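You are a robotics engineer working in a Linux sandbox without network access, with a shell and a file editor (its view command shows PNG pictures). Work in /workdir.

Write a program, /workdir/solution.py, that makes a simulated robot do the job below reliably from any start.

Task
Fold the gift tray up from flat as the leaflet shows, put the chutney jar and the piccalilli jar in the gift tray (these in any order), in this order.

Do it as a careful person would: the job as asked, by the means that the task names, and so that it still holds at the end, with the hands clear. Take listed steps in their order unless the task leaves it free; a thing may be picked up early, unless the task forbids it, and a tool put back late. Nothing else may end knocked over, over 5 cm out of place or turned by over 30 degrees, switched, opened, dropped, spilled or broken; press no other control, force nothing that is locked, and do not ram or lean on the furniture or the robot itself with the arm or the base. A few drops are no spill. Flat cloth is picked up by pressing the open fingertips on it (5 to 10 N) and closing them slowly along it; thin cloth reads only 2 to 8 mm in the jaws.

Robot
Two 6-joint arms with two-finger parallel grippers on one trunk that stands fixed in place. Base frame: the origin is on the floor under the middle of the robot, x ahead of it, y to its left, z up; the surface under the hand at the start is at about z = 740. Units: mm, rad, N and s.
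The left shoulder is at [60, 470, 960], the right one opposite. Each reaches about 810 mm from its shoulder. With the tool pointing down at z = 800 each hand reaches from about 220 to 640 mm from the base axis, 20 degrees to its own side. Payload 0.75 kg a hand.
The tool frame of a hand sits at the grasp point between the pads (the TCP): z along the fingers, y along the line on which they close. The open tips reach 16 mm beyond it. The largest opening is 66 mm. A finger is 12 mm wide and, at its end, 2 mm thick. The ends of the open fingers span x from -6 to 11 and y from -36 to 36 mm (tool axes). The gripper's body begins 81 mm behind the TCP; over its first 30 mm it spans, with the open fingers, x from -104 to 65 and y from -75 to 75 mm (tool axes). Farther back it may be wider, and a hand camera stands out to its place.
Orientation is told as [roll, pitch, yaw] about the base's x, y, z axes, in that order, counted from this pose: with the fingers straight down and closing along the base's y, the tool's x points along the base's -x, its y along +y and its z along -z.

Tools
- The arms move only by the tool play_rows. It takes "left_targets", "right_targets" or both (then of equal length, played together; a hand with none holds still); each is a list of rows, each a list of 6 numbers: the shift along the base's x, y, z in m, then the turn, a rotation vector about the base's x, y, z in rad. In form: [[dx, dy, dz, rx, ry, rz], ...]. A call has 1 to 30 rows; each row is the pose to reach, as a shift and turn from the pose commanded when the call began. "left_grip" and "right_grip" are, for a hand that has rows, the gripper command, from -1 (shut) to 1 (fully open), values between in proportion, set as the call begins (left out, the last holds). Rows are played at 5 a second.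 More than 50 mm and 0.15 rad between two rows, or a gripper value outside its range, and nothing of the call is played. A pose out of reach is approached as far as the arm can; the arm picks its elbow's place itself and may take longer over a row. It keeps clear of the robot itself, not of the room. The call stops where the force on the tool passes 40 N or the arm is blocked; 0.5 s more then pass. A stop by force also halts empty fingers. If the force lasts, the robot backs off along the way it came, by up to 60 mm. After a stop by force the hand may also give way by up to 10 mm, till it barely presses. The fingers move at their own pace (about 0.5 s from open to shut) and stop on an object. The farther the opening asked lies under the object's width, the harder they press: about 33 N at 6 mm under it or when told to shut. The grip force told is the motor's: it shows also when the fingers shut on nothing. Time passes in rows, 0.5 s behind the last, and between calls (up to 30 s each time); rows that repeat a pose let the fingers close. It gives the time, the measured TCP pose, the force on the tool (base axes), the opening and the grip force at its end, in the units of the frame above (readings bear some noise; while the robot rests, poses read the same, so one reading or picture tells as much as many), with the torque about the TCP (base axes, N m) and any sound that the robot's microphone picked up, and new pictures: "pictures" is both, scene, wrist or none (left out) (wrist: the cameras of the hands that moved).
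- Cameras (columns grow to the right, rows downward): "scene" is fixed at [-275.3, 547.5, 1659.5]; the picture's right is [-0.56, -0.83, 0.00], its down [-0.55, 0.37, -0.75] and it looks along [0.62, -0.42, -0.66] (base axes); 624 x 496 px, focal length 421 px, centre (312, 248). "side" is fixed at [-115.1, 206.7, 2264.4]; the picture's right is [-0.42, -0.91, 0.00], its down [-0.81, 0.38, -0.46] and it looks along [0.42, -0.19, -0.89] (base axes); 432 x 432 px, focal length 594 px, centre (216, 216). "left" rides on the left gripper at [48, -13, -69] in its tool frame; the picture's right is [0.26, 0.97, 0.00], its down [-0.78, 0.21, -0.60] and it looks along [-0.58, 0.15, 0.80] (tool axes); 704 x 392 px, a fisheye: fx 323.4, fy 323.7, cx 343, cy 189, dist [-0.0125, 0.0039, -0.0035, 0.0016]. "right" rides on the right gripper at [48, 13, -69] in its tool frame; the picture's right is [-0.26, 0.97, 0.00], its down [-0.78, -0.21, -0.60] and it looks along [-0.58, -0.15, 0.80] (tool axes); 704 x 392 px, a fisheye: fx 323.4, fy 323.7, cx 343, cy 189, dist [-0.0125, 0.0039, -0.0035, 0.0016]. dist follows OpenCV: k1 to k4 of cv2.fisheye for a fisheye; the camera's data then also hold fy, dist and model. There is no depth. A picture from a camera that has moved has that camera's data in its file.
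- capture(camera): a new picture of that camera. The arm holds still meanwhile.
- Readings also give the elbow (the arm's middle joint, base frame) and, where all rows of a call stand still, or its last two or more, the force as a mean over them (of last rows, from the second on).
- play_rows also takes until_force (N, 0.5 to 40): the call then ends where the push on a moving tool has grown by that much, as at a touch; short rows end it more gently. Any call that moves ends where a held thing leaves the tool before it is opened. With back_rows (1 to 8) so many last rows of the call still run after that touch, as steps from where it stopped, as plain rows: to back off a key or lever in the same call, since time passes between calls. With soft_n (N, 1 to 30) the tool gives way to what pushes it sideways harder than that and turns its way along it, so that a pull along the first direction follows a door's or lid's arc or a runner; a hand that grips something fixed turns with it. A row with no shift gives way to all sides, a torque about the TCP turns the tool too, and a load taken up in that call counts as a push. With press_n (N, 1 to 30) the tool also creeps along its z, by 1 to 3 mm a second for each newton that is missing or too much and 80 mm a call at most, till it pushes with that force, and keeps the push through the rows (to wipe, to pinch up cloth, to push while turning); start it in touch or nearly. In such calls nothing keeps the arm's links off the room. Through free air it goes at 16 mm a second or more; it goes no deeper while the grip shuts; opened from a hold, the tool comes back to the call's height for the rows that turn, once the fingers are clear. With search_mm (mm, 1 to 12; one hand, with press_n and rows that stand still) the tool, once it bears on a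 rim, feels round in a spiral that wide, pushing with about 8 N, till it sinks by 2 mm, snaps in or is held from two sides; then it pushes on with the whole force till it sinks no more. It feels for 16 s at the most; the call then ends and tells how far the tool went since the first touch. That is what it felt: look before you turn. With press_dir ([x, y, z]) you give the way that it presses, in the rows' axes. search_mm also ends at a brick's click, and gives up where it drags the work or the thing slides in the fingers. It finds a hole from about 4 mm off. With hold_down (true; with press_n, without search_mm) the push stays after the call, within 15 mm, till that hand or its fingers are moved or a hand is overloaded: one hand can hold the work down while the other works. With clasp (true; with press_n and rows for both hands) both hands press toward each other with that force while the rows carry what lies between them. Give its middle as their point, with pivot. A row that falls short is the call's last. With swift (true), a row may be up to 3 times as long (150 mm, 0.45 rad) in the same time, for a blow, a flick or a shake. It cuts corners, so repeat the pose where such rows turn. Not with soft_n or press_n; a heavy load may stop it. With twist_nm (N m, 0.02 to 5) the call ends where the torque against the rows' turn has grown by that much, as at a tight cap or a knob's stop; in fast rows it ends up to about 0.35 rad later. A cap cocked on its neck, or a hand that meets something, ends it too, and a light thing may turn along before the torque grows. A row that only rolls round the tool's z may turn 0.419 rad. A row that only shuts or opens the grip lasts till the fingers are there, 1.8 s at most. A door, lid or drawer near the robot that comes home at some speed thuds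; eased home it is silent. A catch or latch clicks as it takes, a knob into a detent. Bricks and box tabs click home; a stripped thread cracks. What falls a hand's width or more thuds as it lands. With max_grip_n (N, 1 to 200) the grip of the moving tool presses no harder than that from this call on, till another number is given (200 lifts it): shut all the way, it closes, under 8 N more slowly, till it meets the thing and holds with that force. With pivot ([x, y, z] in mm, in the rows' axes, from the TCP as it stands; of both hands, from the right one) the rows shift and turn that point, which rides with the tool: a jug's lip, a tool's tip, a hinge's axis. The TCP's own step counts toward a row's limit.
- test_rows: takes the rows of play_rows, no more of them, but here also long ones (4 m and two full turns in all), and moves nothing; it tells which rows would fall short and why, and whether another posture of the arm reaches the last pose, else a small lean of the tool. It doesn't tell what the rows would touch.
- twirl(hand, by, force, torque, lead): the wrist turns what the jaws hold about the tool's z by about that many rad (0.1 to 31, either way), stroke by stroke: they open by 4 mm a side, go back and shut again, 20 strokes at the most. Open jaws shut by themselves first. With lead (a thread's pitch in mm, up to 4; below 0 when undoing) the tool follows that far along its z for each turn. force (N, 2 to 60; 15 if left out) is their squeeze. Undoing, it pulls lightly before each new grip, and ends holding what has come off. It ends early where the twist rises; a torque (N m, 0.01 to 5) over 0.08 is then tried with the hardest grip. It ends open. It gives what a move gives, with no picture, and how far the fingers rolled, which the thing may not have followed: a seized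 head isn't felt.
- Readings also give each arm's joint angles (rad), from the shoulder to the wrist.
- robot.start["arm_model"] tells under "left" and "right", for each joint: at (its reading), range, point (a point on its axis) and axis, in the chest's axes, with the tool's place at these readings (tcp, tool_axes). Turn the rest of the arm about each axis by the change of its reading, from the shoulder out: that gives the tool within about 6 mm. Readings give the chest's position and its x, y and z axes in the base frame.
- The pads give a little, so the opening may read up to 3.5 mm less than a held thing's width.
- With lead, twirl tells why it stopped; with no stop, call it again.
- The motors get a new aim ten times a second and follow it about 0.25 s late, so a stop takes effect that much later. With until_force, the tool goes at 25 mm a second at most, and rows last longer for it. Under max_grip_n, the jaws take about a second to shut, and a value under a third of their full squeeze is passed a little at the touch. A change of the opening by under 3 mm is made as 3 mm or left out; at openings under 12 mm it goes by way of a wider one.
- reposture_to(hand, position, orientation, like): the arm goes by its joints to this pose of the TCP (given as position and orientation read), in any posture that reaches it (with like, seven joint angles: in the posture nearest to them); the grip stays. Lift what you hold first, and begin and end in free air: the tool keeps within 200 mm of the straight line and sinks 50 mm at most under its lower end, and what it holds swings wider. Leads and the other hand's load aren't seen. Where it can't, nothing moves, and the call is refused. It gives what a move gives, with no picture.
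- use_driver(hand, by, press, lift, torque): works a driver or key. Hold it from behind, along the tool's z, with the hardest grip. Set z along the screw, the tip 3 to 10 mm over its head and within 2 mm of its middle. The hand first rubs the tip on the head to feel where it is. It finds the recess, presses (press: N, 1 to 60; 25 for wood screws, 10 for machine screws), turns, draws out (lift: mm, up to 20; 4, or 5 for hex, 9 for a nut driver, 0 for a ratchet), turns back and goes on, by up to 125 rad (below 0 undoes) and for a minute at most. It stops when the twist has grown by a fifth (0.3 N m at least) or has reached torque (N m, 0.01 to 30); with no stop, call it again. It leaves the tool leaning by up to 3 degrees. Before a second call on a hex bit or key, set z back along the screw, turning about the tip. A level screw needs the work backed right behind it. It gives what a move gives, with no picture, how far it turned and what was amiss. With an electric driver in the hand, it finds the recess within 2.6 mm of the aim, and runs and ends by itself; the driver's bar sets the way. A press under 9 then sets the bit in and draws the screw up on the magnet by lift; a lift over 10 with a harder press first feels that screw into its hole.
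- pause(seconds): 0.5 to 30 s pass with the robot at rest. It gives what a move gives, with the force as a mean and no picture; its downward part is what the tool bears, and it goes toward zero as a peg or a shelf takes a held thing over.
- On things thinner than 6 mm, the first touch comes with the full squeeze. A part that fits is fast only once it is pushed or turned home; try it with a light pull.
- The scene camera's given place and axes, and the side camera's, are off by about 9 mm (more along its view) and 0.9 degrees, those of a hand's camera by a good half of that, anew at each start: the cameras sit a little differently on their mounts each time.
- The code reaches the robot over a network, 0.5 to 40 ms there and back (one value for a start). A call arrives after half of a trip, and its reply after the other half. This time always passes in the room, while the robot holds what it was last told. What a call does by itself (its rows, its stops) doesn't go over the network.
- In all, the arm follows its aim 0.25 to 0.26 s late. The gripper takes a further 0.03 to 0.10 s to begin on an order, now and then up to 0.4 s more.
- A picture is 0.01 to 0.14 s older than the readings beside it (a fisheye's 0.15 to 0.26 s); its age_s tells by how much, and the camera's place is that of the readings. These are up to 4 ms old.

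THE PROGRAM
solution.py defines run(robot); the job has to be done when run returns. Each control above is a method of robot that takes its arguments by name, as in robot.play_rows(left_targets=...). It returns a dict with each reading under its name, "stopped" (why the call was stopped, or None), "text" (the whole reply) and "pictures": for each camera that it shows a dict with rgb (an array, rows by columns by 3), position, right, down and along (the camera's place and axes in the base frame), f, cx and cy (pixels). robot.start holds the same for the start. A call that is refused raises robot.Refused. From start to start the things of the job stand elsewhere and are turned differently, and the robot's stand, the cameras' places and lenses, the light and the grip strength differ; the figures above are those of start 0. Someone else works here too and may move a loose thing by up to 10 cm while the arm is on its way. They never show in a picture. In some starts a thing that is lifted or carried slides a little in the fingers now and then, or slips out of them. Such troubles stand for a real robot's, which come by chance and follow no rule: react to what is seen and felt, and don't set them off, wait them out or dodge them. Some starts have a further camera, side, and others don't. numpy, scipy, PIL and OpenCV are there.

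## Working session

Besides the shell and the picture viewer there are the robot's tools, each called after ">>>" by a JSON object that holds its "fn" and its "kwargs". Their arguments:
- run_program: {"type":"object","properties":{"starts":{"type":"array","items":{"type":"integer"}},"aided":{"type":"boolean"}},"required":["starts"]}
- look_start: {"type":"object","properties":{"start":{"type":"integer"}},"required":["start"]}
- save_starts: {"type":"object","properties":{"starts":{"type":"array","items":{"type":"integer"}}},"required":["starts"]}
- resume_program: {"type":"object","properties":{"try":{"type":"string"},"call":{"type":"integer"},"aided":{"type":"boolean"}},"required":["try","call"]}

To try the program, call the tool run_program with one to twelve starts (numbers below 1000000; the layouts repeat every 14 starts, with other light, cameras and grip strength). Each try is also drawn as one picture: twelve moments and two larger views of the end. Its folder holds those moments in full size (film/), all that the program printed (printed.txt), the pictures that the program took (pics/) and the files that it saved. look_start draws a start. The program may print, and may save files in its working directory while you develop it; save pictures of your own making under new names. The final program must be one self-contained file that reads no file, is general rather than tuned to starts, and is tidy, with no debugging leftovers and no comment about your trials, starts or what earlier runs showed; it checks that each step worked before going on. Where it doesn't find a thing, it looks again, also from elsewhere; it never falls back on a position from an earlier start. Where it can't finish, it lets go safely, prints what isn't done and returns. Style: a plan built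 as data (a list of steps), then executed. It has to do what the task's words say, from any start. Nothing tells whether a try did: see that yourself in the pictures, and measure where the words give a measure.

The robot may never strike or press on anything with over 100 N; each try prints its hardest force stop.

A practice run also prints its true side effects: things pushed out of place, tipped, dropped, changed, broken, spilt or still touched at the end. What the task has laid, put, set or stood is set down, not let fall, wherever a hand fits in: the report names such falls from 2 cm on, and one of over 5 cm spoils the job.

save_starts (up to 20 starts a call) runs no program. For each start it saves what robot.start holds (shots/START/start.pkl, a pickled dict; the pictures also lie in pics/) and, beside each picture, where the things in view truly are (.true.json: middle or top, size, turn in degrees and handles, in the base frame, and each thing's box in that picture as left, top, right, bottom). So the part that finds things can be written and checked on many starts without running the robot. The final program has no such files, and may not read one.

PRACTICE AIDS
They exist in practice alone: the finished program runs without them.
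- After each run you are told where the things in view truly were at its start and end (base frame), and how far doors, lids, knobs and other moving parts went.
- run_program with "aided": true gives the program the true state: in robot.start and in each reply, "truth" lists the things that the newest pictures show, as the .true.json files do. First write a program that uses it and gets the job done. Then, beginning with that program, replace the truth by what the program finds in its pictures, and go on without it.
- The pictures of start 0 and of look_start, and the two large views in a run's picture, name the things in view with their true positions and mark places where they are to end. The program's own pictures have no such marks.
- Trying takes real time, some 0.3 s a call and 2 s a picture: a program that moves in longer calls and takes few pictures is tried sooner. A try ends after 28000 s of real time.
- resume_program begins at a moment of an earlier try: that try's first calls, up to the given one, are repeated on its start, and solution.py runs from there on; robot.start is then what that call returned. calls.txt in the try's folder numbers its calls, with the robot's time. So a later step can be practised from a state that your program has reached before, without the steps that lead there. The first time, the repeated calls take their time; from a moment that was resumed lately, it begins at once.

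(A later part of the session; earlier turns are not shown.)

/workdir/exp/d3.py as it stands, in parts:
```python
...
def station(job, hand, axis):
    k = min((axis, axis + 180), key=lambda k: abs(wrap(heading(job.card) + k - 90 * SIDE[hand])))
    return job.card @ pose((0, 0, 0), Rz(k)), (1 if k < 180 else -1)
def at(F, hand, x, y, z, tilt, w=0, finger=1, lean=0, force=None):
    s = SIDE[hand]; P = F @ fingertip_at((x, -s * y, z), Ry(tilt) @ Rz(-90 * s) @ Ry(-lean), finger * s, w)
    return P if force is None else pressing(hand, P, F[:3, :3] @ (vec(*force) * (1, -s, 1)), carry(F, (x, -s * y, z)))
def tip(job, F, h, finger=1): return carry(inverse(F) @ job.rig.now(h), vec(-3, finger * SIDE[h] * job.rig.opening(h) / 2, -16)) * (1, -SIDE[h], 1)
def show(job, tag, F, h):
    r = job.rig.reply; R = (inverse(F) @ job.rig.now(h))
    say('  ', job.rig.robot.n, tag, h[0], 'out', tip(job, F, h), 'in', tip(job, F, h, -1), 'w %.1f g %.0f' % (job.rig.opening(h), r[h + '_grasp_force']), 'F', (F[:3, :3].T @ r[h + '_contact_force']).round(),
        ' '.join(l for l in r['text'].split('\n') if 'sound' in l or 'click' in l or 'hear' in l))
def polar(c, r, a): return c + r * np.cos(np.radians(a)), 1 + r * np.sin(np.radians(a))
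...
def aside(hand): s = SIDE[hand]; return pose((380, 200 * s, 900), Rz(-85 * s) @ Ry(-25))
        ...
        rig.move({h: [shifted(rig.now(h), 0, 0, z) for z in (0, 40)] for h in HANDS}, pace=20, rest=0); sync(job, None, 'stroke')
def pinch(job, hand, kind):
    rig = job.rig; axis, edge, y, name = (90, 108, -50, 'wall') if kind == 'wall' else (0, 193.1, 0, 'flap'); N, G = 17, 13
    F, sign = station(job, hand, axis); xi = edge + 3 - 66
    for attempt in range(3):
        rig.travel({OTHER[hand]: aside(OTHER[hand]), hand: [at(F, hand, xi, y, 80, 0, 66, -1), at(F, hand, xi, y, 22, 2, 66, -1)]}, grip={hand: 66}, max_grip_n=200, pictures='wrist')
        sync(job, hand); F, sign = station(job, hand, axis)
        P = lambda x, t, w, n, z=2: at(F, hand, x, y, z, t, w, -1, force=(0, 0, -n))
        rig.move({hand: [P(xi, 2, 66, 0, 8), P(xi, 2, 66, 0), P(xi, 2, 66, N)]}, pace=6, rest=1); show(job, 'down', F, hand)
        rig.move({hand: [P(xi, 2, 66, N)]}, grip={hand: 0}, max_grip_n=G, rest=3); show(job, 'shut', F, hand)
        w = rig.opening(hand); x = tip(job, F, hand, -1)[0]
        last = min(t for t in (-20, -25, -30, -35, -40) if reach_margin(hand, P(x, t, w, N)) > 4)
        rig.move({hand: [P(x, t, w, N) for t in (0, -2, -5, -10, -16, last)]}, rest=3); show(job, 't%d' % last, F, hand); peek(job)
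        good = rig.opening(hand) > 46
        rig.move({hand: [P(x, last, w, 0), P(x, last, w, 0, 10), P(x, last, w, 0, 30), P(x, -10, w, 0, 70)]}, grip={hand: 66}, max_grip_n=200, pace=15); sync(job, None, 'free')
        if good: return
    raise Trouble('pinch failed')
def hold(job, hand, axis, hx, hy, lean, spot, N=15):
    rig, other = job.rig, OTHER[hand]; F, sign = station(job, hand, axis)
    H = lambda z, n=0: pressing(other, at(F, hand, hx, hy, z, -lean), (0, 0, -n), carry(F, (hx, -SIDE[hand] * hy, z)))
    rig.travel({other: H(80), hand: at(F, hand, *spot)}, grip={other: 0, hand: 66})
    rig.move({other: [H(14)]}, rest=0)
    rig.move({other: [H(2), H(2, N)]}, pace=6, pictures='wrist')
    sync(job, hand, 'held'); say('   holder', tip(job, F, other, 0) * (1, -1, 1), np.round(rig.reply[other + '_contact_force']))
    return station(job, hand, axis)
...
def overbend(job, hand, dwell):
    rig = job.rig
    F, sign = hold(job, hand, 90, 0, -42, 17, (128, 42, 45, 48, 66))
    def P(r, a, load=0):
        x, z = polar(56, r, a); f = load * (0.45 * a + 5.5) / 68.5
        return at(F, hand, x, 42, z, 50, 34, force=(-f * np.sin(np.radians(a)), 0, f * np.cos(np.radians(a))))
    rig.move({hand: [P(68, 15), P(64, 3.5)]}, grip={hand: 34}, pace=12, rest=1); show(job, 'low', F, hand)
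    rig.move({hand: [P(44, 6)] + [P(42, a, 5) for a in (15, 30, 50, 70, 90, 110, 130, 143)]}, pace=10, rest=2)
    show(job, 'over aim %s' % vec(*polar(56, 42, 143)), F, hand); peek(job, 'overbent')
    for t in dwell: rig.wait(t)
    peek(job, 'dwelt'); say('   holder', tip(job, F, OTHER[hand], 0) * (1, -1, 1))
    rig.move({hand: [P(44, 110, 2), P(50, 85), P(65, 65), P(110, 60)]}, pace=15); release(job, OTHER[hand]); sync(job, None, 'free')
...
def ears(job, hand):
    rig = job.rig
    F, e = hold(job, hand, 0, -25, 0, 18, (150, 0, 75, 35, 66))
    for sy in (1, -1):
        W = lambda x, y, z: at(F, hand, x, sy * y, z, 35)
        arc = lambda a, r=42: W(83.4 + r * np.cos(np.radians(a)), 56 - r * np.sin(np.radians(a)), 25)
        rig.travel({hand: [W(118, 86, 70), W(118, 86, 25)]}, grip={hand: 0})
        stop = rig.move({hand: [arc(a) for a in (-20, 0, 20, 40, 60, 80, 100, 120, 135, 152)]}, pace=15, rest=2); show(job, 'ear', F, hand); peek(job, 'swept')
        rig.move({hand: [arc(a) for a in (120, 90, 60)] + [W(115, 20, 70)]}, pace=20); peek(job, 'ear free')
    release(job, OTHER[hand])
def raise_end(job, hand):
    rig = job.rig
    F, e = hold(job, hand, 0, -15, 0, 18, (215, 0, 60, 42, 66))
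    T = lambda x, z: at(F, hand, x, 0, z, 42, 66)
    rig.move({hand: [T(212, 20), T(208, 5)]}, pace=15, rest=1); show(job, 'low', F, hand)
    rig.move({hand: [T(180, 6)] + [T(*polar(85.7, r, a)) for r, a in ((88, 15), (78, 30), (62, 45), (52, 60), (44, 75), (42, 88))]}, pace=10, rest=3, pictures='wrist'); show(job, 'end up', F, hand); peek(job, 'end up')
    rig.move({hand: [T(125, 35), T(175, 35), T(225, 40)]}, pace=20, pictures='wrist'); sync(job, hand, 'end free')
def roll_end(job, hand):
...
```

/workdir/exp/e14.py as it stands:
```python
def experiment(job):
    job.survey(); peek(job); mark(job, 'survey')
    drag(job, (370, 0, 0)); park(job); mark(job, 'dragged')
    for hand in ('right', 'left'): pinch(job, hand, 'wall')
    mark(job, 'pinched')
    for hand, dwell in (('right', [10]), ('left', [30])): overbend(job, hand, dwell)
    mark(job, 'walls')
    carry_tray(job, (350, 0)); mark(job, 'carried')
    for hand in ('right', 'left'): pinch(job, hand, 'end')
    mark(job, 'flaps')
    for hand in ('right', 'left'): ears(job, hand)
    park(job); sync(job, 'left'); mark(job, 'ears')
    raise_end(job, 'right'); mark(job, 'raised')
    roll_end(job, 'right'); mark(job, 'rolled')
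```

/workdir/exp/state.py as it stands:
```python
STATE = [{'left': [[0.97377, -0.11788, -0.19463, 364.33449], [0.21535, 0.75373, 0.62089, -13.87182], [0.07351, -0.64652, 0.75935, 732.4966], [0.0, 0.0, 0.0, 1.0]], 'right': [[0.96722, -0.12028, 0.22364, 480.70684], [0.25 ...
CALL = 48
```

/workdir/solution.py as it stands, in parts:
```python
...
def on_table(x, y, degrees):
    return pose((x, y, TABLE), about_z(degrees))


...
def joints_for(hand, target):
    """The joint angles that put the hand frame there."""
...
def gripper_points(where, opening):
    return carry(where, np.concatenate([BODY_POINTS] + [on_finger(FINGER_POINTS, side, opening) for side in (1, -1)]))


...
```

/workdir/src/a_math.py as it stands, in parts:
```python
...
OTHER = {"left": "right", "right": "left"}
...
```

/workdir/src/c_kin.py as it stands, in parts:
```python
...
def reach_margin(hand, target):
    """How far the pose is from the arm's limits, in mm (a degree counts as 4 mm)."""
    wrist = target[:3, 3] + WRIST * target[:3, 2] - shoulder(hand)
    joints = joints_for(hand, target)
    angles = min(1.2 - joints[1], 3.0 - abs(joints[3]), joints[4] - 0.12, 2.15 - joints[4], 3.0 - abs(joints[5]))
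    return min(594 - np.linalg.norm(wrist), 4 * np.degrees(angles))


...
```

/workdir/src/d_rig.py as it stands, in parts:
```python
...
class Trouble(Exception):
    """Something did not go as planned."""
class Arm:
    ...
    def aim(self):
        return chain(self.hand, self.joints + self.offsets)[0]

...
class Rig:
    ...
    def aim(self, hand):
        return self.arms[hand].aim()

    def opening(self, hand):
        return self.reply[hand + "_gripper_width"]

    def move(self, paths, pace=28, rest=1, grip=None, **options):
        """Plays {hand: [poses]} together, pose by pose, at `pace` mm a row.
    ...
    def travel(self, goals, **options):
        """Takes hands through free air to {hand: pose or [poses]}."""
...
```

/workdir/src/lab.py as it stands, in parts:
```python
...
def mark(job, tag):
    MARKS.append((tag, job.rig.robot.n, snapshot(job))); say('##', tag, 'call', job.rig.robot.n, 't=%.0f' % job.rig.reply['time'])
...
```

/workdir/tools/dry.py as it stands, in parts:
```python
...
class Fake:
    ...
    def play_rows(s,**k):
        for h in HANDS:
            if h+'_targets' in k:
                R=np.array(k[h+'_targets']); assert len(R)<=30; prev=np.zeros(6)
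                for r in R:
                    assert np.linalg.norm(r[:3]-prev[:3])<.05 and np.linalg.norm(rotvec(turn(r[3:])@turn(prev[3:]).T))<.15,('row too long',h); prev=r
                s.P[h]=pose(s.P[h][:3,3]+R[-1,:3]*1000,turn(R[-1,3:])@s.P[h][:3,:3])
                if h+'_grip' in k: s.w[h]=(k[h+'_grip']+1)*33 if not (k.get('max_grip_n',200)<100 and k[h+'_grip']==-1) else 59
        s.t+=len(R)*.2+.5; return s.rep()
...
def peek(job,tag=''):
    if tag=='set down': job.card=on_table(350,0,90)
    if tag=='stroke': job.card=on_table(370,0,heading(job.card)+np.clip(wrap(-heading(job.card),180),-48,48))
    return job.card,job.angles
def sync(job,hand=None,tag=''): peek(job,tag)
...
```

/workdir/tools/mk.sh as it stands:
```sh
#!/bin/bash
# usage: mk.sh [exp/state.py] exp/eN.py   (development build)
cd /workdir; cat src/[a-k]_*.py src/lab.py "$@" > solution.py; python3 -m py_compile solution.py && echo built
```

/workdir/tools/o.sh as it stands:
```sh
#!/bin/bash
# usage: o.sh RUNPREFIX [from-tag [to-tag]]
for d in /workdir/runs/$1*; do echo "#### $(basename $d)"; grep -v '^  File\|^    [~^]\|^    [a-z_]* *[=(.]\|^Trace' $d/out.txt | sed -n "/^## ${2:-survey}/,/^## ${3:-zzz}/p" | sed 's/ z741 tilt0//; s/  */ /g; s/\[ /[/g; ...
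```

```bash
cd /workdir && tools/o.sh 021_start11 | grep -v 'fit '
```

```text
#### 021_start11
## survey call 5 t=12
 planted [-3.2 4. 1.7] [-1.9 -1.9 2.2] [-1. 4. 22.] [-2. -2. 19.]
 dragged [-1.8 5.3 1.6] [-6.8 0.7 2.4] [2. -6. 8.] [6. 1. 6.]
 T 9 [372.9 -1.5] 3 
 slip [1.4 1.6 -0.1] [-11.1 4.5 0.1]
 T 11 stroke [370.9 -0.5] 2 
## dragged call 12 t=23
 T 14 [370.9 -0.5] 2 
 15 down r out [112.7 -50.2 0.7] in [46.8 -50.6 2.1] w 65.9 g 0 F [-8. 4. 21.] 
 16 shut r out [110.1 -50.3 0.9] in [49.1 -51. 2.2] w 61.0 g 12 F [-5. 3. 22.] 
 17 t-35 r out [97. -50.7 34.5] in [49. -51.1 2.5] w 57.7 g 12 F [15. -6. 30.] 
 T 18 [370.9 -2.5] 3 W-=42
 T 20 free [370.9 1.5] 3 W-=16
 T 22 [370.9 1.5] 3 W-=16
 23 down l out [111.7 -49.4 0.4] in [45.9 -50.1 2.3] w 65.9 g 0 F [-9. -4. 23.] 
 24 shut l out [109.1 -49.6 0.4] in [48.1 -50.4 2.2] w 61.0 g 12 F [-8. -2. 22.] 
 25 t-30 l out [98.8 -49.7 31.5] in [47.8 -50.4 3.4] w 58.2 g 11 F [16. 5. 28.] 
 T 26 [370.9 2.5] 2 W-=16 W+=36
 T 28 free [371.9 -2.5] 2 W-=16 W+=13
## pinched call 28 t=59
 T 32 held [371.9 -1.5] 2 W-=16 W+=13
 holder [-2. -44. 2.7] [4. -12. 17.]
 34 low r out [120.1 41.3 4.7] in [97.9 41.8 30.5] w 34.0 g 0 F [2. -4. 3.] 
 35 over aim [22.5 26.3] r out [16.4 33.8 25.6] in [-5.4 33.8 51.1] w 33.5 g 0 F [7. -6. 10.] 
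 T 36 overbent [371.9 0.5] 3 e--=-24 e+-=-24 W-=149 W+=13
 T 38 dwelt [371.9 0.5] 3 e--=-33 e+-=-33 W-=151 W+=13
 holder [-4.7 -43.2 2.7]
 T 41 free [370.9 2.5] 3 e--=-15 e+-=-15 W-=90 W+=13
 T 45 held [370.9 2.5] 3 e--=-15 e+-=-15 W-=90 W+=13
 holder [-3.2 -44.7 2.2] [1. 4. 20.]
 47 low l out [120.1 41. 5.9] in [97.9 41.3 31.7] w 34.0 g 0 F [3. 2. 3.] 
 48 over aim [22.5 26.3] l out [17.6 33.6 26.8] in [-4. 33.5 52.4] w 33.5 g 0 F [7. 4. 8.] 
 T 49 overbent [370.9 2.5] 3 e--=-15 e-+=-19 e+-=-15 e++=-19 W-=90 W+=147
 T 51 dwelt [370.9 1.5] 3 e--=-15 e-+=-28 e+-=-15 e++=-28 W-=90 W+=150
 holder [-5.9 -44.2 2.2]
 T 54 free [369.9 -1.5] 3 e--=-15 e-+=-13 e+-=-15 e++=-13 W-=90 W+=89
## walls call 54 t=136
 T 56 [369.9 -1.5] 3 e--=-15 e-+=-13 e+-=-15 e++=-13 W-=90 W+=89
grip 0.8
 T 59 gripped [368.9 -0.6] 3 e--=-15 e-+=-13 e+-=-15 e++=-13 W-=89 W+=90
 T 61 carried [348.9 3.3] 90 z743 tilt2 e--=-15 e-+=-13 e+-=-15 e++=-13 E-=2 W-=89 W+=90
 T 65 set down [348.9 3.3] 90 e--=-15 e-+=-13 e+-=-15 e++=-13 W-=89 W+=90
## carried call 65 t=157
 T 67 [348.9 3.3] 90 e--=-15 e-+=-13 e+-=-15 e++=-13 W-=89 W+=90
 68 down r out [199.7 -1.4 1.3] in [133.8 -2.3 2.4] w 65.9 g 1 F [-2. 1. 24.] 
 69 shut r out [194.6 -2.1 1.1] in [135.9 -3.1 2.5] w 58.7 g 12 F [-5. 1. 22.] 
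 70 t-40 r out [179.5 -2.5 36.4] in [136.5 -3. 3.] w 54.5 g 11 F [13. -4. 31.] 
 T 71 [347.9 1.3] 90 e--=-15 e-+=-13 e+-=-15 e++=-13 F-=47 W-=89 W+=90
 T 73 free [348.9 6.3] 91 e--=-15 e-+=-13 e+-=-15 e++=-13 F-=19 W-=89 W+=89
 T 75 [348.9 6.3] 91 e--=-15 e-+=-13 e+-=-15 e++=-13 F-=19 W-=89 W+=89
 76 down l out [199.6 -1.2 0.4] in [133.8 -2. 1.9] w 65.9 g 1 F [-5. -4. 21.] 
 77 shut l out [194.7 -1.4 0.2] in [135.9 -2.4 1.8] w 58.9 g 11 F [-5. -4. 19.] 
 78 t-40 l out [179.5 -1.3 35.6] in [137.3 -1.6 3.1] w 53.3 g 11 F [12. 2. 28.] 
 T 79 [347.9 8.3] 91 e--=-15 e-+=-13 e+-=-15 e++=-13 F-=19 F+=46 W-=89 W+=89
 T 81 free [346.9 2.3] 90 e--=-15 e-+=-13 e+-=-15 e++=-13 F-=19 F+=19 W-=89 W+=89
## flaps call 81 t=193
 T 85 held [347.9 1.3] 90 e--=-15 e-+=-13 e+-=-15 e++=-13 F-=19 F+=19 W-=89 W+=89
 holder [-27.3 -3.4 2.5] [3. -7. 18.]
 88 ear r out [46.2 36. 24.1] in [46.2 36. 24.1] w 0.0 g 25 F [4. -4. 3.] 
 T 89 swept [347.9 1.3] 90 e--=156 e-+=-13 e+-=-15 e++=-13 F-=19 F+=19 W-=78 W+=89
 T 91 ear free [347.9 1.3] 90 e--=80 e-+=-13 e+-=-15 e++=-13 F-=19 F+=19 W-=78 W+=89
 93 ear r out [49.8 -36.2 20.8] in [49.8 -36.2 20.8] w 0.0 g 24 F [1. -0. 1.] 
 T 94 swept [370.8 17.5] 105 e--=80 e+-=-15 e++=-13 F-=19 F+=19 W-=79 W+=90
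 T 96 ear free [370.8 17.5] 105 e--=80 e-+=3 e+-=-15 e++=-13 F-=19 F+=19 W-=79 W+=90
 T 101 held [367.8 18.4] 105 e--=80 e-+=3 e+-=-15 e++=-13 F-=19 F+=19 W-=79 W+=82
 holder [-28. 1.6 2.3] [5. 8. 17.]
 104 ear l out [46.2 35.7 22.4] in [46.2 35.7 22.4] w 0.0 g 26 F [5. 2. 2.] 
 T 105 swept [367.8 17.4] 105 e--=80 e-+=3 e+-=156 e++=-13 F-=19 F+=19 W-=78 W+=82
 T 107 ear free [366.8 17.4] 105 e--=80 e-+=3 e+-=80 e++=-13 F-=19 F+=19 W-=78 W+=82
 109 ear l out [47.3 -35.5 23.] in [47.3 -35.5 23.] w 0.0 g 26 F [5. 2. 2.] 
 T 110 swept [366.8 17.4] 105 e--=80 e-+=3 e+-=80 e++=153 F-=19 F+=19 W-=78 W+=81
 T 112 ear free [366.8 17.4] 105 e--=80 e-+=3 e+-=80 e++=80 F-=19 F+=19 W-=78 W+=81
 T 115 [364.8 14.4] 105 e--=80 e-+=3 e+-=80 e++=80 F-=19 F+=19 W-=78 W+=81
## ears call 115 t=244
 T 119 held [365.8 13.4] 105 e--=80 e-+=3 e+-=80 e++=80 F-=19 F+=19 W-=78 W+=81
 holder [-17.8 -2.6 2.5] [2. -4. 20.]
 121 low r out [210.3 -0.6 6.5] in [161.1 -0. 50.3] w 65.9 g 0 F [0. -6. 2.] 
 122 end up r out [88.8 -0.3 41.8] in [39.5 0.3 85.4] w 65.9 g 0 F [2. -5. 1.] 
 T 123 end up [365.8 14.4] 105 e--=80 e-+=3 e+-=80 e++=80 F-=58 F+=19 W-=78 W+=81
 T 125 end free [365.8 14.4] 105 e--=80 e-+=3 e+-=80 e++=80 F-=43 F+=19 W-=78 W+=81
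## raised call 125 t=260
 T 128 roll 1 [365.8 14.4] 105 e--=80 e-+=3 e+-=80 e++=80 E-=2 F-=125 F+=19 T-=9 W-=78 W+=81
 129 roll r out [87.3 -0.7 30.4] in [50.6 0.1 54.8] w 44.0 g 0 F [-1. 1. -4.] 
 T 130 roll 2 [365.8 14.4] 105 e--=80 e-+=3 e+-=80 e++=80 F-=68 F+=19 W-=78 W+=81
 T 133 holder off [364.8 15.4] 105 e--=80 e-+=3 e+-=80 e++=79 F-=68 F+=19 W-=78 W+=81
 T 135 roll 3 [364.8 15.4] 105 e--=80 e-+=3 e+-=80 e++=79 F-=68 F+=19 W-=78 W+=81
 136 close r out [90.1 -1.1 20.3] in [56.1 -1.2 20.] w 34.0 g 0 F [-2. 2. 1.] 
 T 137 w 34 [364.8 15.4] 105 e--=79 e-+=3 e+-=80 e++=79 F-=68 F+=19 W-=78 W+=81
 138 close r out [91.2 0.8 12.] in [69.2 0.7 11.9] w 22.0 g 0 F [-1. 1. 1.] 
 T 139 w 22 [366.8 16.4] 107 e--=78 e-+=3 e+-=80 e++=79 F-=68 F+=19 W-=78 W+=81
 140 close r out [90.1 -0.1 13.3] in [80.2 -0.1 13.1] w 9.9 g 0 F [0. -2. -1.] 
 T 141 w 10 [367.8 16.4] 107 e--=78 e-+=3 e+-=80 e++=79 F-=68 F+=19 W-=78 W+=81
 142 pinch r out [85.3 0.1 13.4] in [85.3 0.1 13.4] w 0.0 g 26 F [-0. 0. -1.] 
 T 143 pinched [367.8 16.4] 107 e--=78 e-+=3 e+-=80 e++=79 F-=68 F+=19 W-=78 W+=81
 T 147 rolled [367.8 16.4] 107 e--=78 e-+=3 e+-=80 e++=79 F-=68 F+=19 W-=78 W+=81
## rolled call 147 t=284
```

```bash
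cd /workdir && tools/o.sh 021_start2 survey carried | grep -v 'fit \|^ T [0-9]* \['; tools/o.sh 021_start2 carried | grep '!!\|##\| t-\|shut\|down'
```

```text
#### 021_start2
## survey call 5 t=12
 planted [-1.6 2. 1.] [-2.9 -2. 0.6] [-3. 2. 16.] [-1. -1. 18.]
 dragged [-10.9 0.1 1.4] [-6. -2.9 0.7] [4. -1. 5.] [7. 2. 7.]
 slip [-0.3 10.2 0.4] [-5.5 -0.8 0.1]
 T 11 stroke [361.3 5.6] 136 
 planted [-1.2 -0. 1.3] [0.2 -0.8 0.9] [1. -3. 14.] [1. 2. 15.]
 dragged [-7.8 -1. 1.3] [1.3 -2. 0.9] [6. -3. 5.] [-9. -6. 15.]
 slip [16.1 9.7 -0.] [-16.4 -2.8 0.]
 T 17 stroke [367.3 2.6] 171 
 planted [-0.5 0.8 1.2] [-0.2 -1. 1.] [2. -2. 16.] [1. 2. 13.]
 dragged [-1.9 2.2 1.4] [-2.3 0.4 0.7] [7. -1. 7.] [-11. -4. 15.]
 slip [2.3 1.2 0.2] [-0.2 1.1 -0.3]
 T 23 stroke [369.3 1.6] 180 
## dragged call 24 t=39
 27 down r out [112.9 -50.7 -0.4] in [46.9 -51.3 1.2] w 66.0 g 0 F [-7. 4. 19.] 
 28 shut r out [110.4 -51.1 -0.1] in [49.5 -51.9 1.3] w 60.9 g 11 F [-9. 4. 19.] 
 29 t-35 r out [77.6 -54.8 16.2] in [55.9 -55. 2.3] w 25.8 g 0 F [-9. 5. 14.] 
 T 32 free [368.3 4.6] 180 W+=13
 35 down r out [112.3 -50. -0.4] in [46.3 -50.4 1.1] w 66.0 g 2 F [-6. 2. 21.] 
 36 shut r out [109. -50.8 -0.] in [50.2 -51.4 1.2] w 58.8 g 11 F [-4. 1. 19.] 
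 37 t-30 r out [98.6 -51.4 28.1] in [51. -51.5 1.8] w 54.4 g 11 F [14. -6. 27.] 
 !! stop 39 stopped in row 1 (right hand): the force on the tool passed its limit at 40 N (the readings are from after the stop); the commanded pose is now the measured o
 T 40 free [367.3 4.6] -179 W+=21
 43 down l out [110.9 -48.1 0.6] in [44.9 -48.7 1.8] w 66.0 g 0 F [-6. -2. 20.] 
 44 shut l out [109.4 -48.4 0.9] in [47.2 -49.2 1.7] w 62.2 g 12 F [-6. -2. 21.] 
 45 t-35 l out [66.9 -57. 2.7] in [66.9 -57. 2.7] w 0.0 g 2 F [-1. -1. 9.] 
 T 48 free [366.3 1.6] 180 W+=20
 51 down l out [110.1 -48.6 0.9] in [44.1 -48.9 1.9] w 66.0 g 1 F [-6. -3. 18.] 
 52 shut l out [109.3 -49.1 0.9] in [46.1 -49.5 1.7] w 63.2 g 11 F [-8. -4. 19.] 
 53 t-35 l out [73.4 -52.8 15.7] in [54.8 -52.9 3.2] w 22.4 g 0 F [-9. -3. 18.] 
 !! stop 55 stopped in row 2 (left hand): the force on the tool passed its limit at 40 N (the readings are from after the stop); the commanded pose is now the measured on
 T 56 free [364.3 0.6] 180 W-=5 W+=20
 59 down l out [108.3 -50.3 0.] in [43.8 -51.3 2.9] w 64.6 g 0 F [-9. -4. 23.] 
 60 shut l out [108.4 -50.1 0.1] in [52.6 -50.9 1.8] w 55.8 g 12 F [1. 1. 27.] 
 !! stop 61 stopped in row 9 (left hand): the force on the tool passed its limit at 40 N (the readings are from after the stop); the commanded pose is now the measured on
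 61 t-30 l out [99.9 -49.7 25.1] in [50.4 -49.7 3.1] w 54.1 g 0 F [-6. -1. 5.] 
 T 64 free [368.3 -14.4] -179 W-=10 W+=20
## pinched call 64 t=120
 T 68 held [368.3 -14.4] -179 W-=10 W+=20
 holder [-3. -42.3 1.9] [2. -6. 17.]
 70 low r out [120. 39.8 4.2] in [97.7 40.1 29.4] w 33.7 g 0 F [2. -3. 3.] 
 71 over aim [22.5 26.3] r out [18. 33.3 25.] in [-4. 33.1 50.] w 33.3 g 0 F [7. -5. 9.] 
 T 72 overbent [368.3 -13.4] -179 e-+=-20 e++=-20 W-=10 W+=148
 T 74 dwelt [368.3 -13.4] -179 e-+=-28 e++=-28 W-=10 W+=150
 holder [-5. -42.8 1.9]
 T 77 free [367.3 -11.4] -179 e-+=-13 e++=-13 W-=10 W+=89
 T 81 held [367.3 -11.4] -179 e-+=-13 e++=-13 W-=10 W+=89
 holder [-2.7 -43.3 1.3] [4. 10. 18.]
 83 low l out [118.7 42.3 8.5] in [97.1 42.9 34.8] w 34.0 g 0 F [2. 4. 3.] 
 84 over aim [22.5 26.3] l out [15.3 33.7 28.] in [-6.1 33.9 54.] w 33.7 g 0 F [7. 4. 8.] 
 T 85 overbent [367.3 -11.4] 180 e--=-19 e-+=-13 e+-=-19 e++=-13 W-=147 W+=89
 T 87 dwelt [367.3 -12.4] -179 e--=-28 e-+=-13 e+-=-28 e++=-13 W-=150 W+=89
 holder [-5.4 -44.1 1.4]
 T 90 free [367.3 -14.4] -179 e--=-13 e-+=-13 e+-=-13 e++=-13 W-=89 W+=89
## walls call 90 t=198
grip 0.7
 T 95 gripped [367.3 -12.4] -179 e--=-13 e-+=-13 e+-=-13 e++=-13 W-=89 W+=89
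 T 97 carried [350.3 0.6] -90 z743 tilt2 e--=-13 e-+=-13 e+-=-13 e++=-13 E+=2 W-=89 W+=89
 T 101 set down [350.3 0.6] -90 e--=-13 e-+=-13 e+-=-13 e++=-13 W-=89 W+=89
## carried call 101 t=219
#### 021_start2
## carried call 101 t=219
 104 down r out [198.8 -1.1 0.4] in [132.8 -2.2 1.] w 66.0 g 0 F [-4. 1. 22.] 
 105 shut r out [195.3 -1.9 0.8] in [135.5 -2.9 1.3] w 59.8 g 11 F [-4. 1. 20.] 
 106 t-40 r out [178.8 -2.1 36.3] in [136.4 -2.6 2.2] w 54.4 g 11 F [13. -6. 30.] 
 112 down l out [198. -2.4 -0.4] in [133.1 -3.3 2.] w 64.9 g 0 F [-5. -1. 24.] 
 113 shut l out [197.8 -2.4 -0.2] in [141.7 -3.3 1.4] w 56.1 g 12 F [1. 2. 24.] 
 114 t-40 l out [184. -2. 34.1] in [141.4 -2.4 2.6] w 53.0 g 11 F [14. 6. 32.] 
 !! stop 116 stopped in row 2 (left hand): the force on the tool passed its limit at 45 N (the readings are from after the stop); the commanded pose is now the measured o
## flaps call 117 t=253
## ears call 151 t=304
## raised call 161 t=320
## rolled call 183 t=345
```

```bash
cd /workdir
python3 - <<'E'
import re
s=open('/workdir/exp/d3.py').read()
a=s.index('def pinch('); b=s.index('def hold(')
s=s[:a]+'''def pinch(job, hand, kind):
    rig = job.rig; axis, edge, y, name = (90, 108, -50, 'wall') if kind == 'wall' else (0, 191.5, 0, 'flap')
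    F, sign = station(job, hand, axis); xi = edge + 3 - 66; done = 0
    for attempt in range(5):
        N, G, most = ((16, 13, 26), (13, 10, 36))[done]
        rig.travel({OTHER[hand]: aside(OTHER[hand]), hand: [at(F, hand, xi, y, 70, 0, 66, -1), at(F, hand, xi, y, 35, 2, 66, -1)]}, grip={hand: 66}, max_grip_n=200, pictures='wrist')
        sync(job, hand); F, sign = station(job, hand, axis)
        P = lambda x, t, w, n, z=2, push=0: at(F, hand, x, y, z, t, w, -1, force=(-push, 0, -n))
        rig.move({hand: [P(xi, 1.5, 66, 0, 30), P(xi, 1.5, 66, 0), P(xi, 1.5, 66, N)]}, pace=7, rest=1); show(job, 'down', F, hand)
        rig.move({hand: [P(xi, 1.5, 62, N, push=4)]}, grip={hand: 46}, max_grip_n=G, rest=3); show(job, 'shut', F, hand)
        w = rig.opening(hand); x = tip(job, F, hand, -1)[0]
        last = min(t for t in range(-most, -10, 2) if reach_margin(hand, P(x, t, w, N, push=4)) > 4)
        rig.move({hand: [P(x, t, w, N + t / 12, push=4) for t in (0, -2, -5, -10, -16, last)]}, rest=2); show(job, 't%d' % last, F, hand); peek(job)
        w = rig.opening(hand); done += w > 48
        rig.move({hand: [P(x, last, w, 0), P(x, last + 5, w, 0, 8), P(x, last + 10, w, 0, 25), P(x, -5, w, 0, 70)]}, grip={hand: w + 4}, pace=15, rest=0); sync(job, None, 'free')
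        if done == 2: return rig.move({hand: [rig.aim(hand)]}, grip={hand: 66}, max_grip_n=200)
    raise Trouble('pinch failed')
'''+s[b:]
s=s.replace("(15, 30, 50, 70, 90, 110, 130, 143)","(15, 30, 50, 70, 90, 110, 125, 137)").replace("polar(56, 42, 143)","polar(56, 42, 137)")
s=s.replace("W = lambda x, y, z: at(F, hand, x, sy * y, z, 35)","W = lambda x, y, z, a=0: at(F, hand, x, sy * y, z, 35, lean=-sy * (16 if sy > 0 else 25) * np.cos(np.radians(a)) * (1 if a < 90 else 0.6))")
s=s.replace("56 - r * np.sin(np.radians(a)), 25)","56 - r * np.sin(np.radians(a)), 18, a)").replace("W(118, 86, 70), W(118, 86, 25)","W(120, 82, 75), W(120, 82, 18)").replace("[W(115, 20, 70)]","[W(115, 20, 75, 90)]")
open('/workdir/exp/d3.py','w').write(s)
s=open('/workdir/exp/e14.py').read()
s=s.replace("(('right', [10]), ('left', [30]))","(('right', [10]), ('left', [20]))")
s=s[:s.index("    raise_end")]+'''    for hand in ('right', 'left'):
        raise_end(job, hand); mark(job, 'raised ' + hand)
        roll_end(job, hand); mark(job, 'rolled ' + hand)
'''
open('/workdir/exp/e14.py','w').write(s)
E
tools/mk.sh exp/d3.py exp/e14.py && python3 tools/dry.py 474 33 91 | tail -20
```

```text
built
Trouble: pinch failed
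## survey call 2 t=8
## dragged call 11 t=28
Traceback (most recent call last):
  File "<string>", line 769, in run
  File "<string>", line 925, in experiment
  File "<string>", line 861, in pinch
Trouble: pinch failed
```

```bash
cd /workdir && sed -i "s/if not (k.get('max_grip_n',200)<100 and k\[h+'_grip'\]==-1) else 59/if not k.get('max_grip_n',200)<100 else 59/" tools/dry.py && python3 tools/dry.py 474 33 91 | tail -20
```

```text
Trouble: the right hand cannot reach there
## survey call 2 t=8
## dragged call 11 t=28
## pinched call 33 t=72
## walls call 49 t=137
## carried call 56 t=157
## flaps call 78 t=203
Traceback (most recent call last):
  File "<string>", line 769, in run
  File "<string>", line 932, in experiment
  File "<string>", line 900, in ears
  File "<string>", line 803, in _checked
  File "<string>", line 594, in move
Trouble: the right hand cannot reach there
```

```bash
cd /workdir && cat > /tmp/t.py <<'E'
exec(open('/workdir/solution.py').read())
F=on_table(350,0,-90); hand='right'
for sy in (1,-1):
  for a in (-30,0,40,90,120,152):
    P=at(F,hand,83.4+42*np.cos(np.radians(a)),sy*(56-42*np.sin(np.radians(a))),18,35,lean=-sy*(16 if sy>0 else 25)*np.cos(np.radians(a))*(1 if a<90 else .6))
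    print(sy,a,np.degrees(joints_for(hand,P)).round(),round(reach_margin(hand,P)),'minx',gripper_points(P,0)[gripper_points(P,0)[:,2]<845][:,0].min().round())
E
python3 /tmp/t.py
```

```text
1 -30 [29. 46. 86. 47. 55. -6.] 93 minx 384.0
1 0 [29. 44. 90. 48. 56. -8.] 100 minx 366.0
1 40 [ 32.  39.  99.  53.  47. -11.] 118 minx 334.0
1 90 [ 41.  35. 107.  65.  29. -15.] 88 minx 301.0
1 120 [ 44.  36. 106.  67.  23. -15.] 63 minx 298.0
1 152 [ 45.  37. 102.  65.  19. -11.] 48 minx 308.0
-1 -30 [  60.   24.  138. -172.   22. -121.] -2 minx 175.0
-1 0 [  58.   26.  137. -169.   25. -126.] 13 minx 191.0
-1 40 [  51.   27.  130.  162.   17. -104.] 39 minx 226.0
-1 90 [ 43.  33. 113.  71.  26. -20.] 77 minx 273.0
-1 120 [ 43.  36. 105.  61.  35.  -9.] 113 minx 278.0
-1 152 [ 45.  39. 100.  58.  41.  -5.] 119 minx 270.0
```

```bash
cd /workdir && python3 - <<'E'
s=open('/workdir/exp/d3.py').read()
s=s.replace("at(F, hand, x, sy * y, z, 35, lean=-sy * (16 if sy > 0 else 25) * np.cos(np.radians(a)) * (1 if a < 90 else 0.6))",
 "at(F, hand, x, sy * y, z, np.interp(a, (30, 120), (3, 35)), lean=np.interp(a, (20, 80, 130), (-14, 0, 6) if sy > 0 else (22, -3, -12)))")
s=s.replace("[W(115, 20, 75, 90)]","[W(115, 20, 75, 60)]")
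open('/workdir/exp/d3.py','w').write(s)
E
sed -i 's/carry_tray(job, (350, 0))/carry_tray(job, (380, 0))/' exp/e14.py; sed -i 's/on_table(350,0,90)/on_table(380,0,90)/' tools/dry.py
tools/mk.sh exp/d3.py exp/e14.py && python3 tools/dry.py 474 33 91 | tail -12
cat > /tmp/t.py <<'E'
exec(open('/workdir/solution.py').read())
F=on_table(380,0,-90); hand='right'
for sy in (1,-1):
  for a in (-30,20,40,60,90,120,152):
    P=at(F,hand,83.4+42*np.cos(np.radians(a)),sy*(56-42*np.sin(np.radians(a))),18,np.interp(a, (30, 120), (3, 35)), lean=np.interp(a, (20, 80, 130), (-14, 0, 6) if sy > 0 else (22, -3, -12)))
    print(sy,a,np.degrees(joints_for(hand,P)).round(),round(reach_margin(hand,P)),'minx',gripper_points(P,0)[gripper_points(P,0)[:,2]<845][:,0].min().round())
E
python3 /tmp/t.py
```

```text
built
## survey call 2 t=8
## dragged call 11 t=28
## pinched call 33 t=72
## walls call 49 t=137
## carried call 56 t=157
## flaps call 78 t=202
## ears call 99 t=257
## raised right call 105 t=272
## rolled right call 118 t=295
## raised left call 124 t=310
## rolled left call 137 t=333
1 -30 [37. 57. 53. 11. 79. 34.] 29 minx 428.0
1 20 [39. 51. 67. 12. 72. 34.] 59 minx 393.0
1 40 [40. 45. 77. 13. 61. 34.] 85 minx 359.0
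1 60 [41. 41. 87. 18. 48. 29.] 113 minx 343.0
1 90 [42. 37. 96. 33. 33. 16.] 104 minx 329.0
1 120 [ 41.  38. 100.  60.  26. -10.] 75 minx 328.0
1 152 [42. 41. 95. 56. 26. -4.] 75 minx 342.0
-1 -30 [ 64.  28. 114. -38.  31.  97.] 95 minx 204.0
-1 20 [ 59.  30. 111. -36.  30.  90.] 94 minx 239.0
-1 40 [ 54.  31. 106. -14.  30.  66.] 94 minx 264.0
-1 60 [ 48.  33. 103.  10.  31.  41.] 98 minx 289.0
-1 90 [42. 37. 97. 36. 38. 14.] 124 minx 310.0
-1 120 [40. 40. 96. 55. 42. -5.] 113 minx 312.0
-1 152 [42. 41. 95. 55. 43. -3.] 111 minx 298.0
```

>>> {"fn": "run_program", "kwargs": {"starts": [2,9], "aided": true}}

```text
start 2: the program ran to its end; ended at 90 s after 64 calls; force stops 0; side effects: none; picture: runs/022_start2/film.png
truly, at the start (base frame, mm): gift tray middle [474.0, 33.0, 741.0], turned 91.0 degrees; chutney jar middle [283.0, 237.0, 762.0], turned -19.0 degrees; gift tray inside top [470.0, 33.0, 742.0], turned 91.0 degrees; piccalilli jar middle [439.0, -322.0, 762.0], turned -104.0 degrees; gift tray left back ear middle [395.0, -76.0, 741.0], turned to 0.0 degrees (shut 90.0, open 0.0); gift tray left inner wall middle [477.0, -135.0, 741.0], turned to -0.0 degrees (shut 90.0, open 0.0); gift tray left wall top middle [477.0, -107.0, 741.0], turned to -0.0 degrees (shut 90.0, open 0.0); gift tray left outer wall middle [476.0, -79.0, 741.0], turned to 0.0 degrees (shut 90.0, open 0.0); gift tray back wall middle [392.0, 32.0, 741.0], turned to -0.0 degrees (shut 90.0, open 0.0); gift tray left front ear middle [556.0, -73.0, 741.0], turned to -0.0 degrees (shut 90.0, open 0.0); gift tray right back ear middle [391.0, 139.0, 741.0], turned to -0.0 degrees (shut 90.0, open 0.0); gift tray right inner wall middle [470.0, 201.0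, 741.0], turned to -0.0 degrees (shut 90.0, open 0.0); gift tray right wall top middle [471.0, 174.0, 741.0], turned to -0.0 degrees (shut 90.0, open 0.0); gift tray right outer wall middle [471.0, 145.0, 741.0], turned to 0.0 degrees (shut 90.0, open 0.0); gift tray front wall middle [556.0, 35.0, 741.0], turned to -0.0 degrees (shut 90.0, open 0.0); gift tray right front ear middle [552.0, 143.0, 741.0], turned to -0.0 degrees (shut 90.0, open 0.0)
truly, at the end (base frame, mm): gift tray middle [368.0, 14.0, 741.0], turned 179.0 degrees; chutney jar middle [283.0, 237.0, 762.0], turned -19.0 degrees; gift tray inside top [368.0, 10.0, 742.0], turned 179.0 degrees; piccalilli jar middle [439.0, -322.0, 762.0], turned -104.0 degrees; gift tray back wall middle [366.0, -68.0, 741.0], turned to 0.5 degrees (shut 90.0, open 0.0); gift tray right back ear middle [258.0, -64.0, 742.0], turned to 1.3 degrees (shut 90.0, open 0.0); gift tray right outer wall middle [256.0, 17.0, 741.0], turned to 0.3 degrees (shut 90.0, open 0.0); gift tray right wall top middle [228.0, 18.0, 741.0], turned to 0.1 degrees (shut 90.0, open 0.0); gift tray right inner wall middle [200.0, 18.0, 741.0], turned to -0.1 degrees (shut 90.0, open 0.0); gift tray left back ear middle [474.0, -69.0, 741.0], turned to 0.7 degrees (shut 90.0, open 0.0); gift tray front wall middle [370.0, 96.0, 741.0], turned to 0.1 degrees (shut 90.0, open 0.0); gift tray right front ear middle [262.0, 97.0, 741.0], turned to 0.4 degrees (shut 90.0, open 0.0); gift tray left outer wall middle [480.0, 12.0, 741.0], turned to 0.1 degrees (shut 90.0, open 0.0); gift tray left front ear middle [478.0, 92.0, 741.0], turned to 0.3 degrees (shut 90.0, open 0.0); gift tray left wall top middle [508.0, 11.0, 741.0], turned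 to -0.1 degrees (shut 90.0, open 0.0); gift tray left inner wall middle [536.0, 10.0, 741.0], turned to -0.1 degrees (shut 90.0, open 0.0)
truly, parts that move: gift tray left back ear turns from 90 (shut) to 0 (open) degrees: 0 at the start, 0 to 0.9 on the way, 0.7 at the end; gift tray left inner wall turns from 90 (shut) to 0 (open) degrees: -0 at the start, -0.1 to 0.1 on the way, -0.1 at the end; gift tray left wall top turns from 90 (shut) to 0 (open) degrees: -0 at the start, -0.1 to 0.1 on the way, -0.1 at the end; gift tray left outer wall turns from 90 (shut) to 0 (open) degrees: 0 at the start, 0 to 0.4 on the way, 0.1 at the end; gift tray back wall turns from 90 (shut) to 0 (open) degrees: -0 at the start, -0.1 to 0.6 on the way, 0.5 at the end; gift tray left front ear turns from 90 (shut) to 0 (open) degrees: -0 at the start, -0 to 0.6 on the way, 0.3 at the end; gift tray right back ear turns from 90 (shut) to 0 (open) degrees: -0 at the start, -0 to 1.3 on the way, 1.3 at the end; gift tray right inner wall turns from 90 (shut) to 0 (open) degrees: -0 at the start, -0.1 to -0 on the way, -0.1 at the end
<run_path>.Trouble: pinch failed

start 9: the program ran to its end; ended at 93 s after 62 calls; force stops 1, the hardest at 40 N; side effects: gifttray is still touched; picture: runs/022_start9/film.png
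truly, at the start (base frame, mm): gift tray middle [444.0, -152.0, 741.0], turned 81.0 degrees; chutney jar middle [536.0, 233.0, 762.0], turned 99.0 degrees; gift tray inside top [440.0, -152.0, 742.0], turned 81.0 degrees; piccalilli jar middle [327.0, -512.0, 762.0], turned -21.0 degrees; gift tray left inner wall middle [419.0, -319.0, 741.0], turned to -0.0 degrees (shut 90.0, open 0.0); gift tray left wall top middle [423.0, -291.0, 741.0], turned to -0.0 degrees (shut 90.0, open 0.0); gift tray left outer wall middle [427.0, -263.0, 741.0], turned to 0.0 degrees (shut 90.0, open 0.0); gift tray left back ear middle [348.0, -247.0, 741.0], turned to 0.0 degrees (shut 90.0, open 0.0); gift tray left front ear middle [507.0, -271.0, 741.0], turned to -0.0 degrees (shut 90.0, open 0.0); gift tray back wall middle [363.0, -140.0, 741.0], turned to -0.0 degrees (shut 90.0, open 0.0); gift tray front wall middle [526.0, -165.0, 741.0], turned to -0.0 degrees (shut 90.0, open 0.0); gift tray right outer wall middle [462.0, -42.0, 741.0], turned to 0.0 degrees (shut 90.0, open 0.0); gift tray right back ear middle [381.0, -34.0, 741.0], turned to -0.0 degrees (shut 90.0, open 0.0)
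truly, at the end (base frame, mm): gift tray middle [372.0, 23.0, 741.0], turned -6.0 degrees; chutney jar middle [536.0, 233.0, 762.0], turned 99.0 degrees; gift tray inside top [372.0, 27.0, 742.0], turned -6.0 degrees; piccalilli jar middle [327.0, -512.0, 762.0], turned -21.0 degrees; gift tray front wall middle [363.0, -58.0, 741.0], turned to 0.2 degrees (shut 90.0, open 0.0); gift tray left front ear middle [256.0, -46.0, 741.0], turned to 0.6 degrees (shut 90.0, open 0.0); gift tray left outer wall middle [260.0, 35.0, 741.0], turned to 0.4 degrees (shut 90.0, open 0.0); gift tray left wall top middle [232.0, 37.0, 741.0], turned to -0.1 degrees (shut 90.0, open 0.0); gift tray left inner wall middle [204.0, 40.0, 742.0], turned to -0.1 degrees (shut 90.0, open 0.0); gift tray back wall middle [380.0, 105.0, 741.0], turned to 0.3 degrees (shut 90.0, open 0.0); gift tray left back ear middle [272.0, 114.0, 741.0], turned to 0.4 degrees (shut 90.0, open 0.0); gift tray right front ear middle [471.0, -67.0, 741.0], turned to 0.5 degrees (shut 90.0, open 0.0); gift tray right outer wall middle [483.0, 12.0, 741.0], turned to 0.2 degrees (shut 90.0, open 0.0); gift tray right wall top middle [511.0, 9.0, 741.0], turned to -0.1 degrees (shut 90.0, open 0.0); gift tray right back ear middle [487.0, 93.0, 741.0], turned to 0.5 degrees (shut 90.0, open 0.0); gift tray right inner wall middle [539.0, 7.0, 741.0], turned to -0.2 degrees (shut 90.0, open 0.0)
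truly, parts that move: gift tray left inner wall turns from 90 (shut) to 0 (open) degrees: -0 at the start, -0.1 to -0 on the way, -0.1 at the end; gift tray left wall top turns from 90 (shut) to 0 (open) degrees: -0 at the start, -0.1 to -0 on the way, -0.1 at the end; gift tray left outer wall turns from 90 (shut) to 0 (open) degrees: 0 at the start, 0 to 0.5 on the way, 0.4 at the end; gift tray left back ear turns from 90 (shut) to 0 (open) degrees: 0 at the start, 0 to 0.4 on the way, 0.4 at the end; gift tray left front ear turns from 90 (shut) to 0 (open) degrees: -0 at the start, -0 to 0.6 on the way, 0.6 at the end; gift tray back wall turns from 90 (shut) to 0 (open) degrees: -0 at the start, -0.1 to 0.3 on the way, 0.3 at the end; gift tray front wall turns from 90 (shut) to 0 (open) degrees: -0 at the start, -0.1 to 0.9 on the way, 0.2 at the end; gift tray right outer wall turns from 90 (shut) to 0 (open) degrees: 0 at the start, 0 to 0.5 on the way, 0.2 at the end
<run_path>.Trouble: the right hand cannot reach there
```

```bash
cd /workdir && tools/o.sh 022 dragged | grep -v 'fit \|^ T [0-9]* \[.*[0-9] *$'
```

```text
#### 022_start2
## dragged call 24 t=39
 27 down r out [114.7 -51.6 0.2] in [48.7 -52.1 0.8] w 66.0 g 0 F [-4. 2. 21.] 
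 28 shut r out [107.3 -52.1 0.2] in [48.1 -52.3 0.8] w 59.2 g 12 F [10. -2. 19.] 
 29 t-26 r out [90.2 -53.4 19.9] in [48.5 -52.8 1.4] w 45.6 g 0 F [12. -1. 16.] 
 T 32 free [364.6 3.8] 180 
 35 down r out [112. -51.3 -0.5] in [46. -51.8 0.7] w 66.0 g 1 F [-8. 4. 19.] 
 36 shut r out [106.6 -51.5 0.] in [45.7 -51.8 0.8] w 60.9 g 13 F [9. -1. 20.] 
 37 t-26 r out [85.7 -53.1 19.] in [44.9 -52.5 1.3] w 44.5 g 0 F [9. -0. 17.] 
 T 40 free [365.6 6.8] 179 
 43 down r out [112.1 -50.9 0.] in [46.1 -51.3 1.1] w 66.0 g 0 F [-8. 4. 19.] 
 44 shut r out [107.4 -51.1 0.1] in [46.2 -51.5 0.7] w 61.2 g 13 F [11. -1. 21.] 
 45 t-26 r out [89.1 -52.3 20.] in [46.4 -51.8 1.1] w 46.6 g 0 F [13. -1. 19.] 
 T 48 free [364.6 9.8] 180 
 51 down r out [112.7 -50.9 -0.5] in [46.7 -51.3 0.8] w 66.0 g 1 F [-8. 4. 18.] 
 52 shut r out [107.2 -51.2 -0.4] in [46.7 -51.4 0.5] w 60.5 g 12 F [13. -2. 21.] 
 53 t-26 r out [86.2 -52.5 18.8] in [45.7 -52. 1.1] w 44.2 g 0 F [8. 0. 18.] 
 T 56 free [365.6 10.8] 179 
 59 down r out [112.6 -51.5 -0.3] in [46.6 -52. 0.8] w 66.0 g 0 F [-4. 2. 18.] 
 60 shut r out [105.6 -51.4 0.1] in [46.4 -51.6 0.7] w 59.2 g 12 F [11. -1. 21.] 
 61 t-26 r out [87.1 -52.5 20.2] in [44.9 -52. 1.5] w 46.2 g 0 F [10. -1. 18.] 
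 T 64 free [365.6 14.8] 179 
 try: experiment(job)
 ~~~~~~~~~~^^^^^
 for hand in ('right', 'left'): pinch(job, hand, 'wall')
 ~~~~~^^^^^^^^^^^^^^^^^^^
 raise Trouble('pinch failed')
<run_path>.Trouble: pinch failed

#### 022_start9
## dragged call 24 t=44
 27 down r out [112.4 -51.4 1.1] in [46.3 -52. 2.] w 66.1 g 0 F [-6. 3. 22.] 
 28 shut r out [107.5 -51.6 1.2] in [46.3 -52. 1.9] w 61.2 g 12 F [13. -4. 22.] 
 29 t-26 r out [86.1 -52.2 20.7] in [45.3 -51.6 3.2] w 44.4 g 0 F [10. -0. 21.] 
 T 32 free [370. -0.7] -1 
 35 down r out [112.5 -50.2 1.2] in [46.4 -50.6 2.1] w 66.1 g 2 F [-5. 2. 22.] 
 36 shut r out [106.5 -51.1 1.3] in [46. -51. 2.] w 60.5 g 12 F [15. -4. 24.] 
 37 t-26 r out [84.4 -51.7 20.5] in [43.2 -50.7 2.9] w 44.8 g 0 F [7. 2. 18.] 
 T 40 free [370. 1.3] -2 
 43 down r out [112.4 -49.6 0.9] in [46.3 -49.7 2.] w 66.1 g 0 F [-7. 3. 21.] 
 44 shut r out [107.3 -49.7 1.2] in [46.2 -49.9 1.9] w 61.2 g 12 F [15. -3. 22.] 
 45 t-26 r out [86.2 -51.3 20.7] in [45.7 -50.3 3.3] w 44.1 g 0 F [8. 2. 16.] 
 T 48 free [370. 2.3] -3 
 51 down r out [111.9 -50.2 1.] in [45.8 -50.3 2.3] w 66.1 g 0 F [-7. 4. 23.] 
 !! stop 52 stopped in row 4 (right hand): the force on the tool passed its limit at 40 N (the readings are from after the stop); the commanded pose is now the measured o
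 52 shut r out [106.7 -50.4 1.1] in [45.8 -50.6 2.2] w 60.9 g 0 F [-1. 1. -0.] 
 53 t-26 r out [90.1 -51. 25.9] in [36.6 -50.1 3.1] w 58.1 g 0 F [15. -1. 20.] 
 T 56 free [370.9 12.3] -4 
 59 down r out [111. -50.4 0.6] in [45.9 -51.1 2.4] w 65.1 g 0 F [-9. 4. 18.] 
 60 shut r out [105.9 -51.1 0.5] in [46.2 -51.1 2.1] w 59.8 g 8 F [14. -3. 22.] 
 61 t-30 r out [80.2 -53.1 22.9] in [41. -52.7 3.4] w 43.8 g 0 F [-4. 5. 12.] 
 try: experiment(job)
 ~~~~~~~~~~^^^^^
 for hand in ('right', 'left'): pinch(job, hand, 'wall')
 ~~~~~^^^^^^^^^^^^^^^^^^^
 raise Trouble(f"the {hand} hand cannot reach there")
<run_path>.Trouble: the right hand cannot reach there
```

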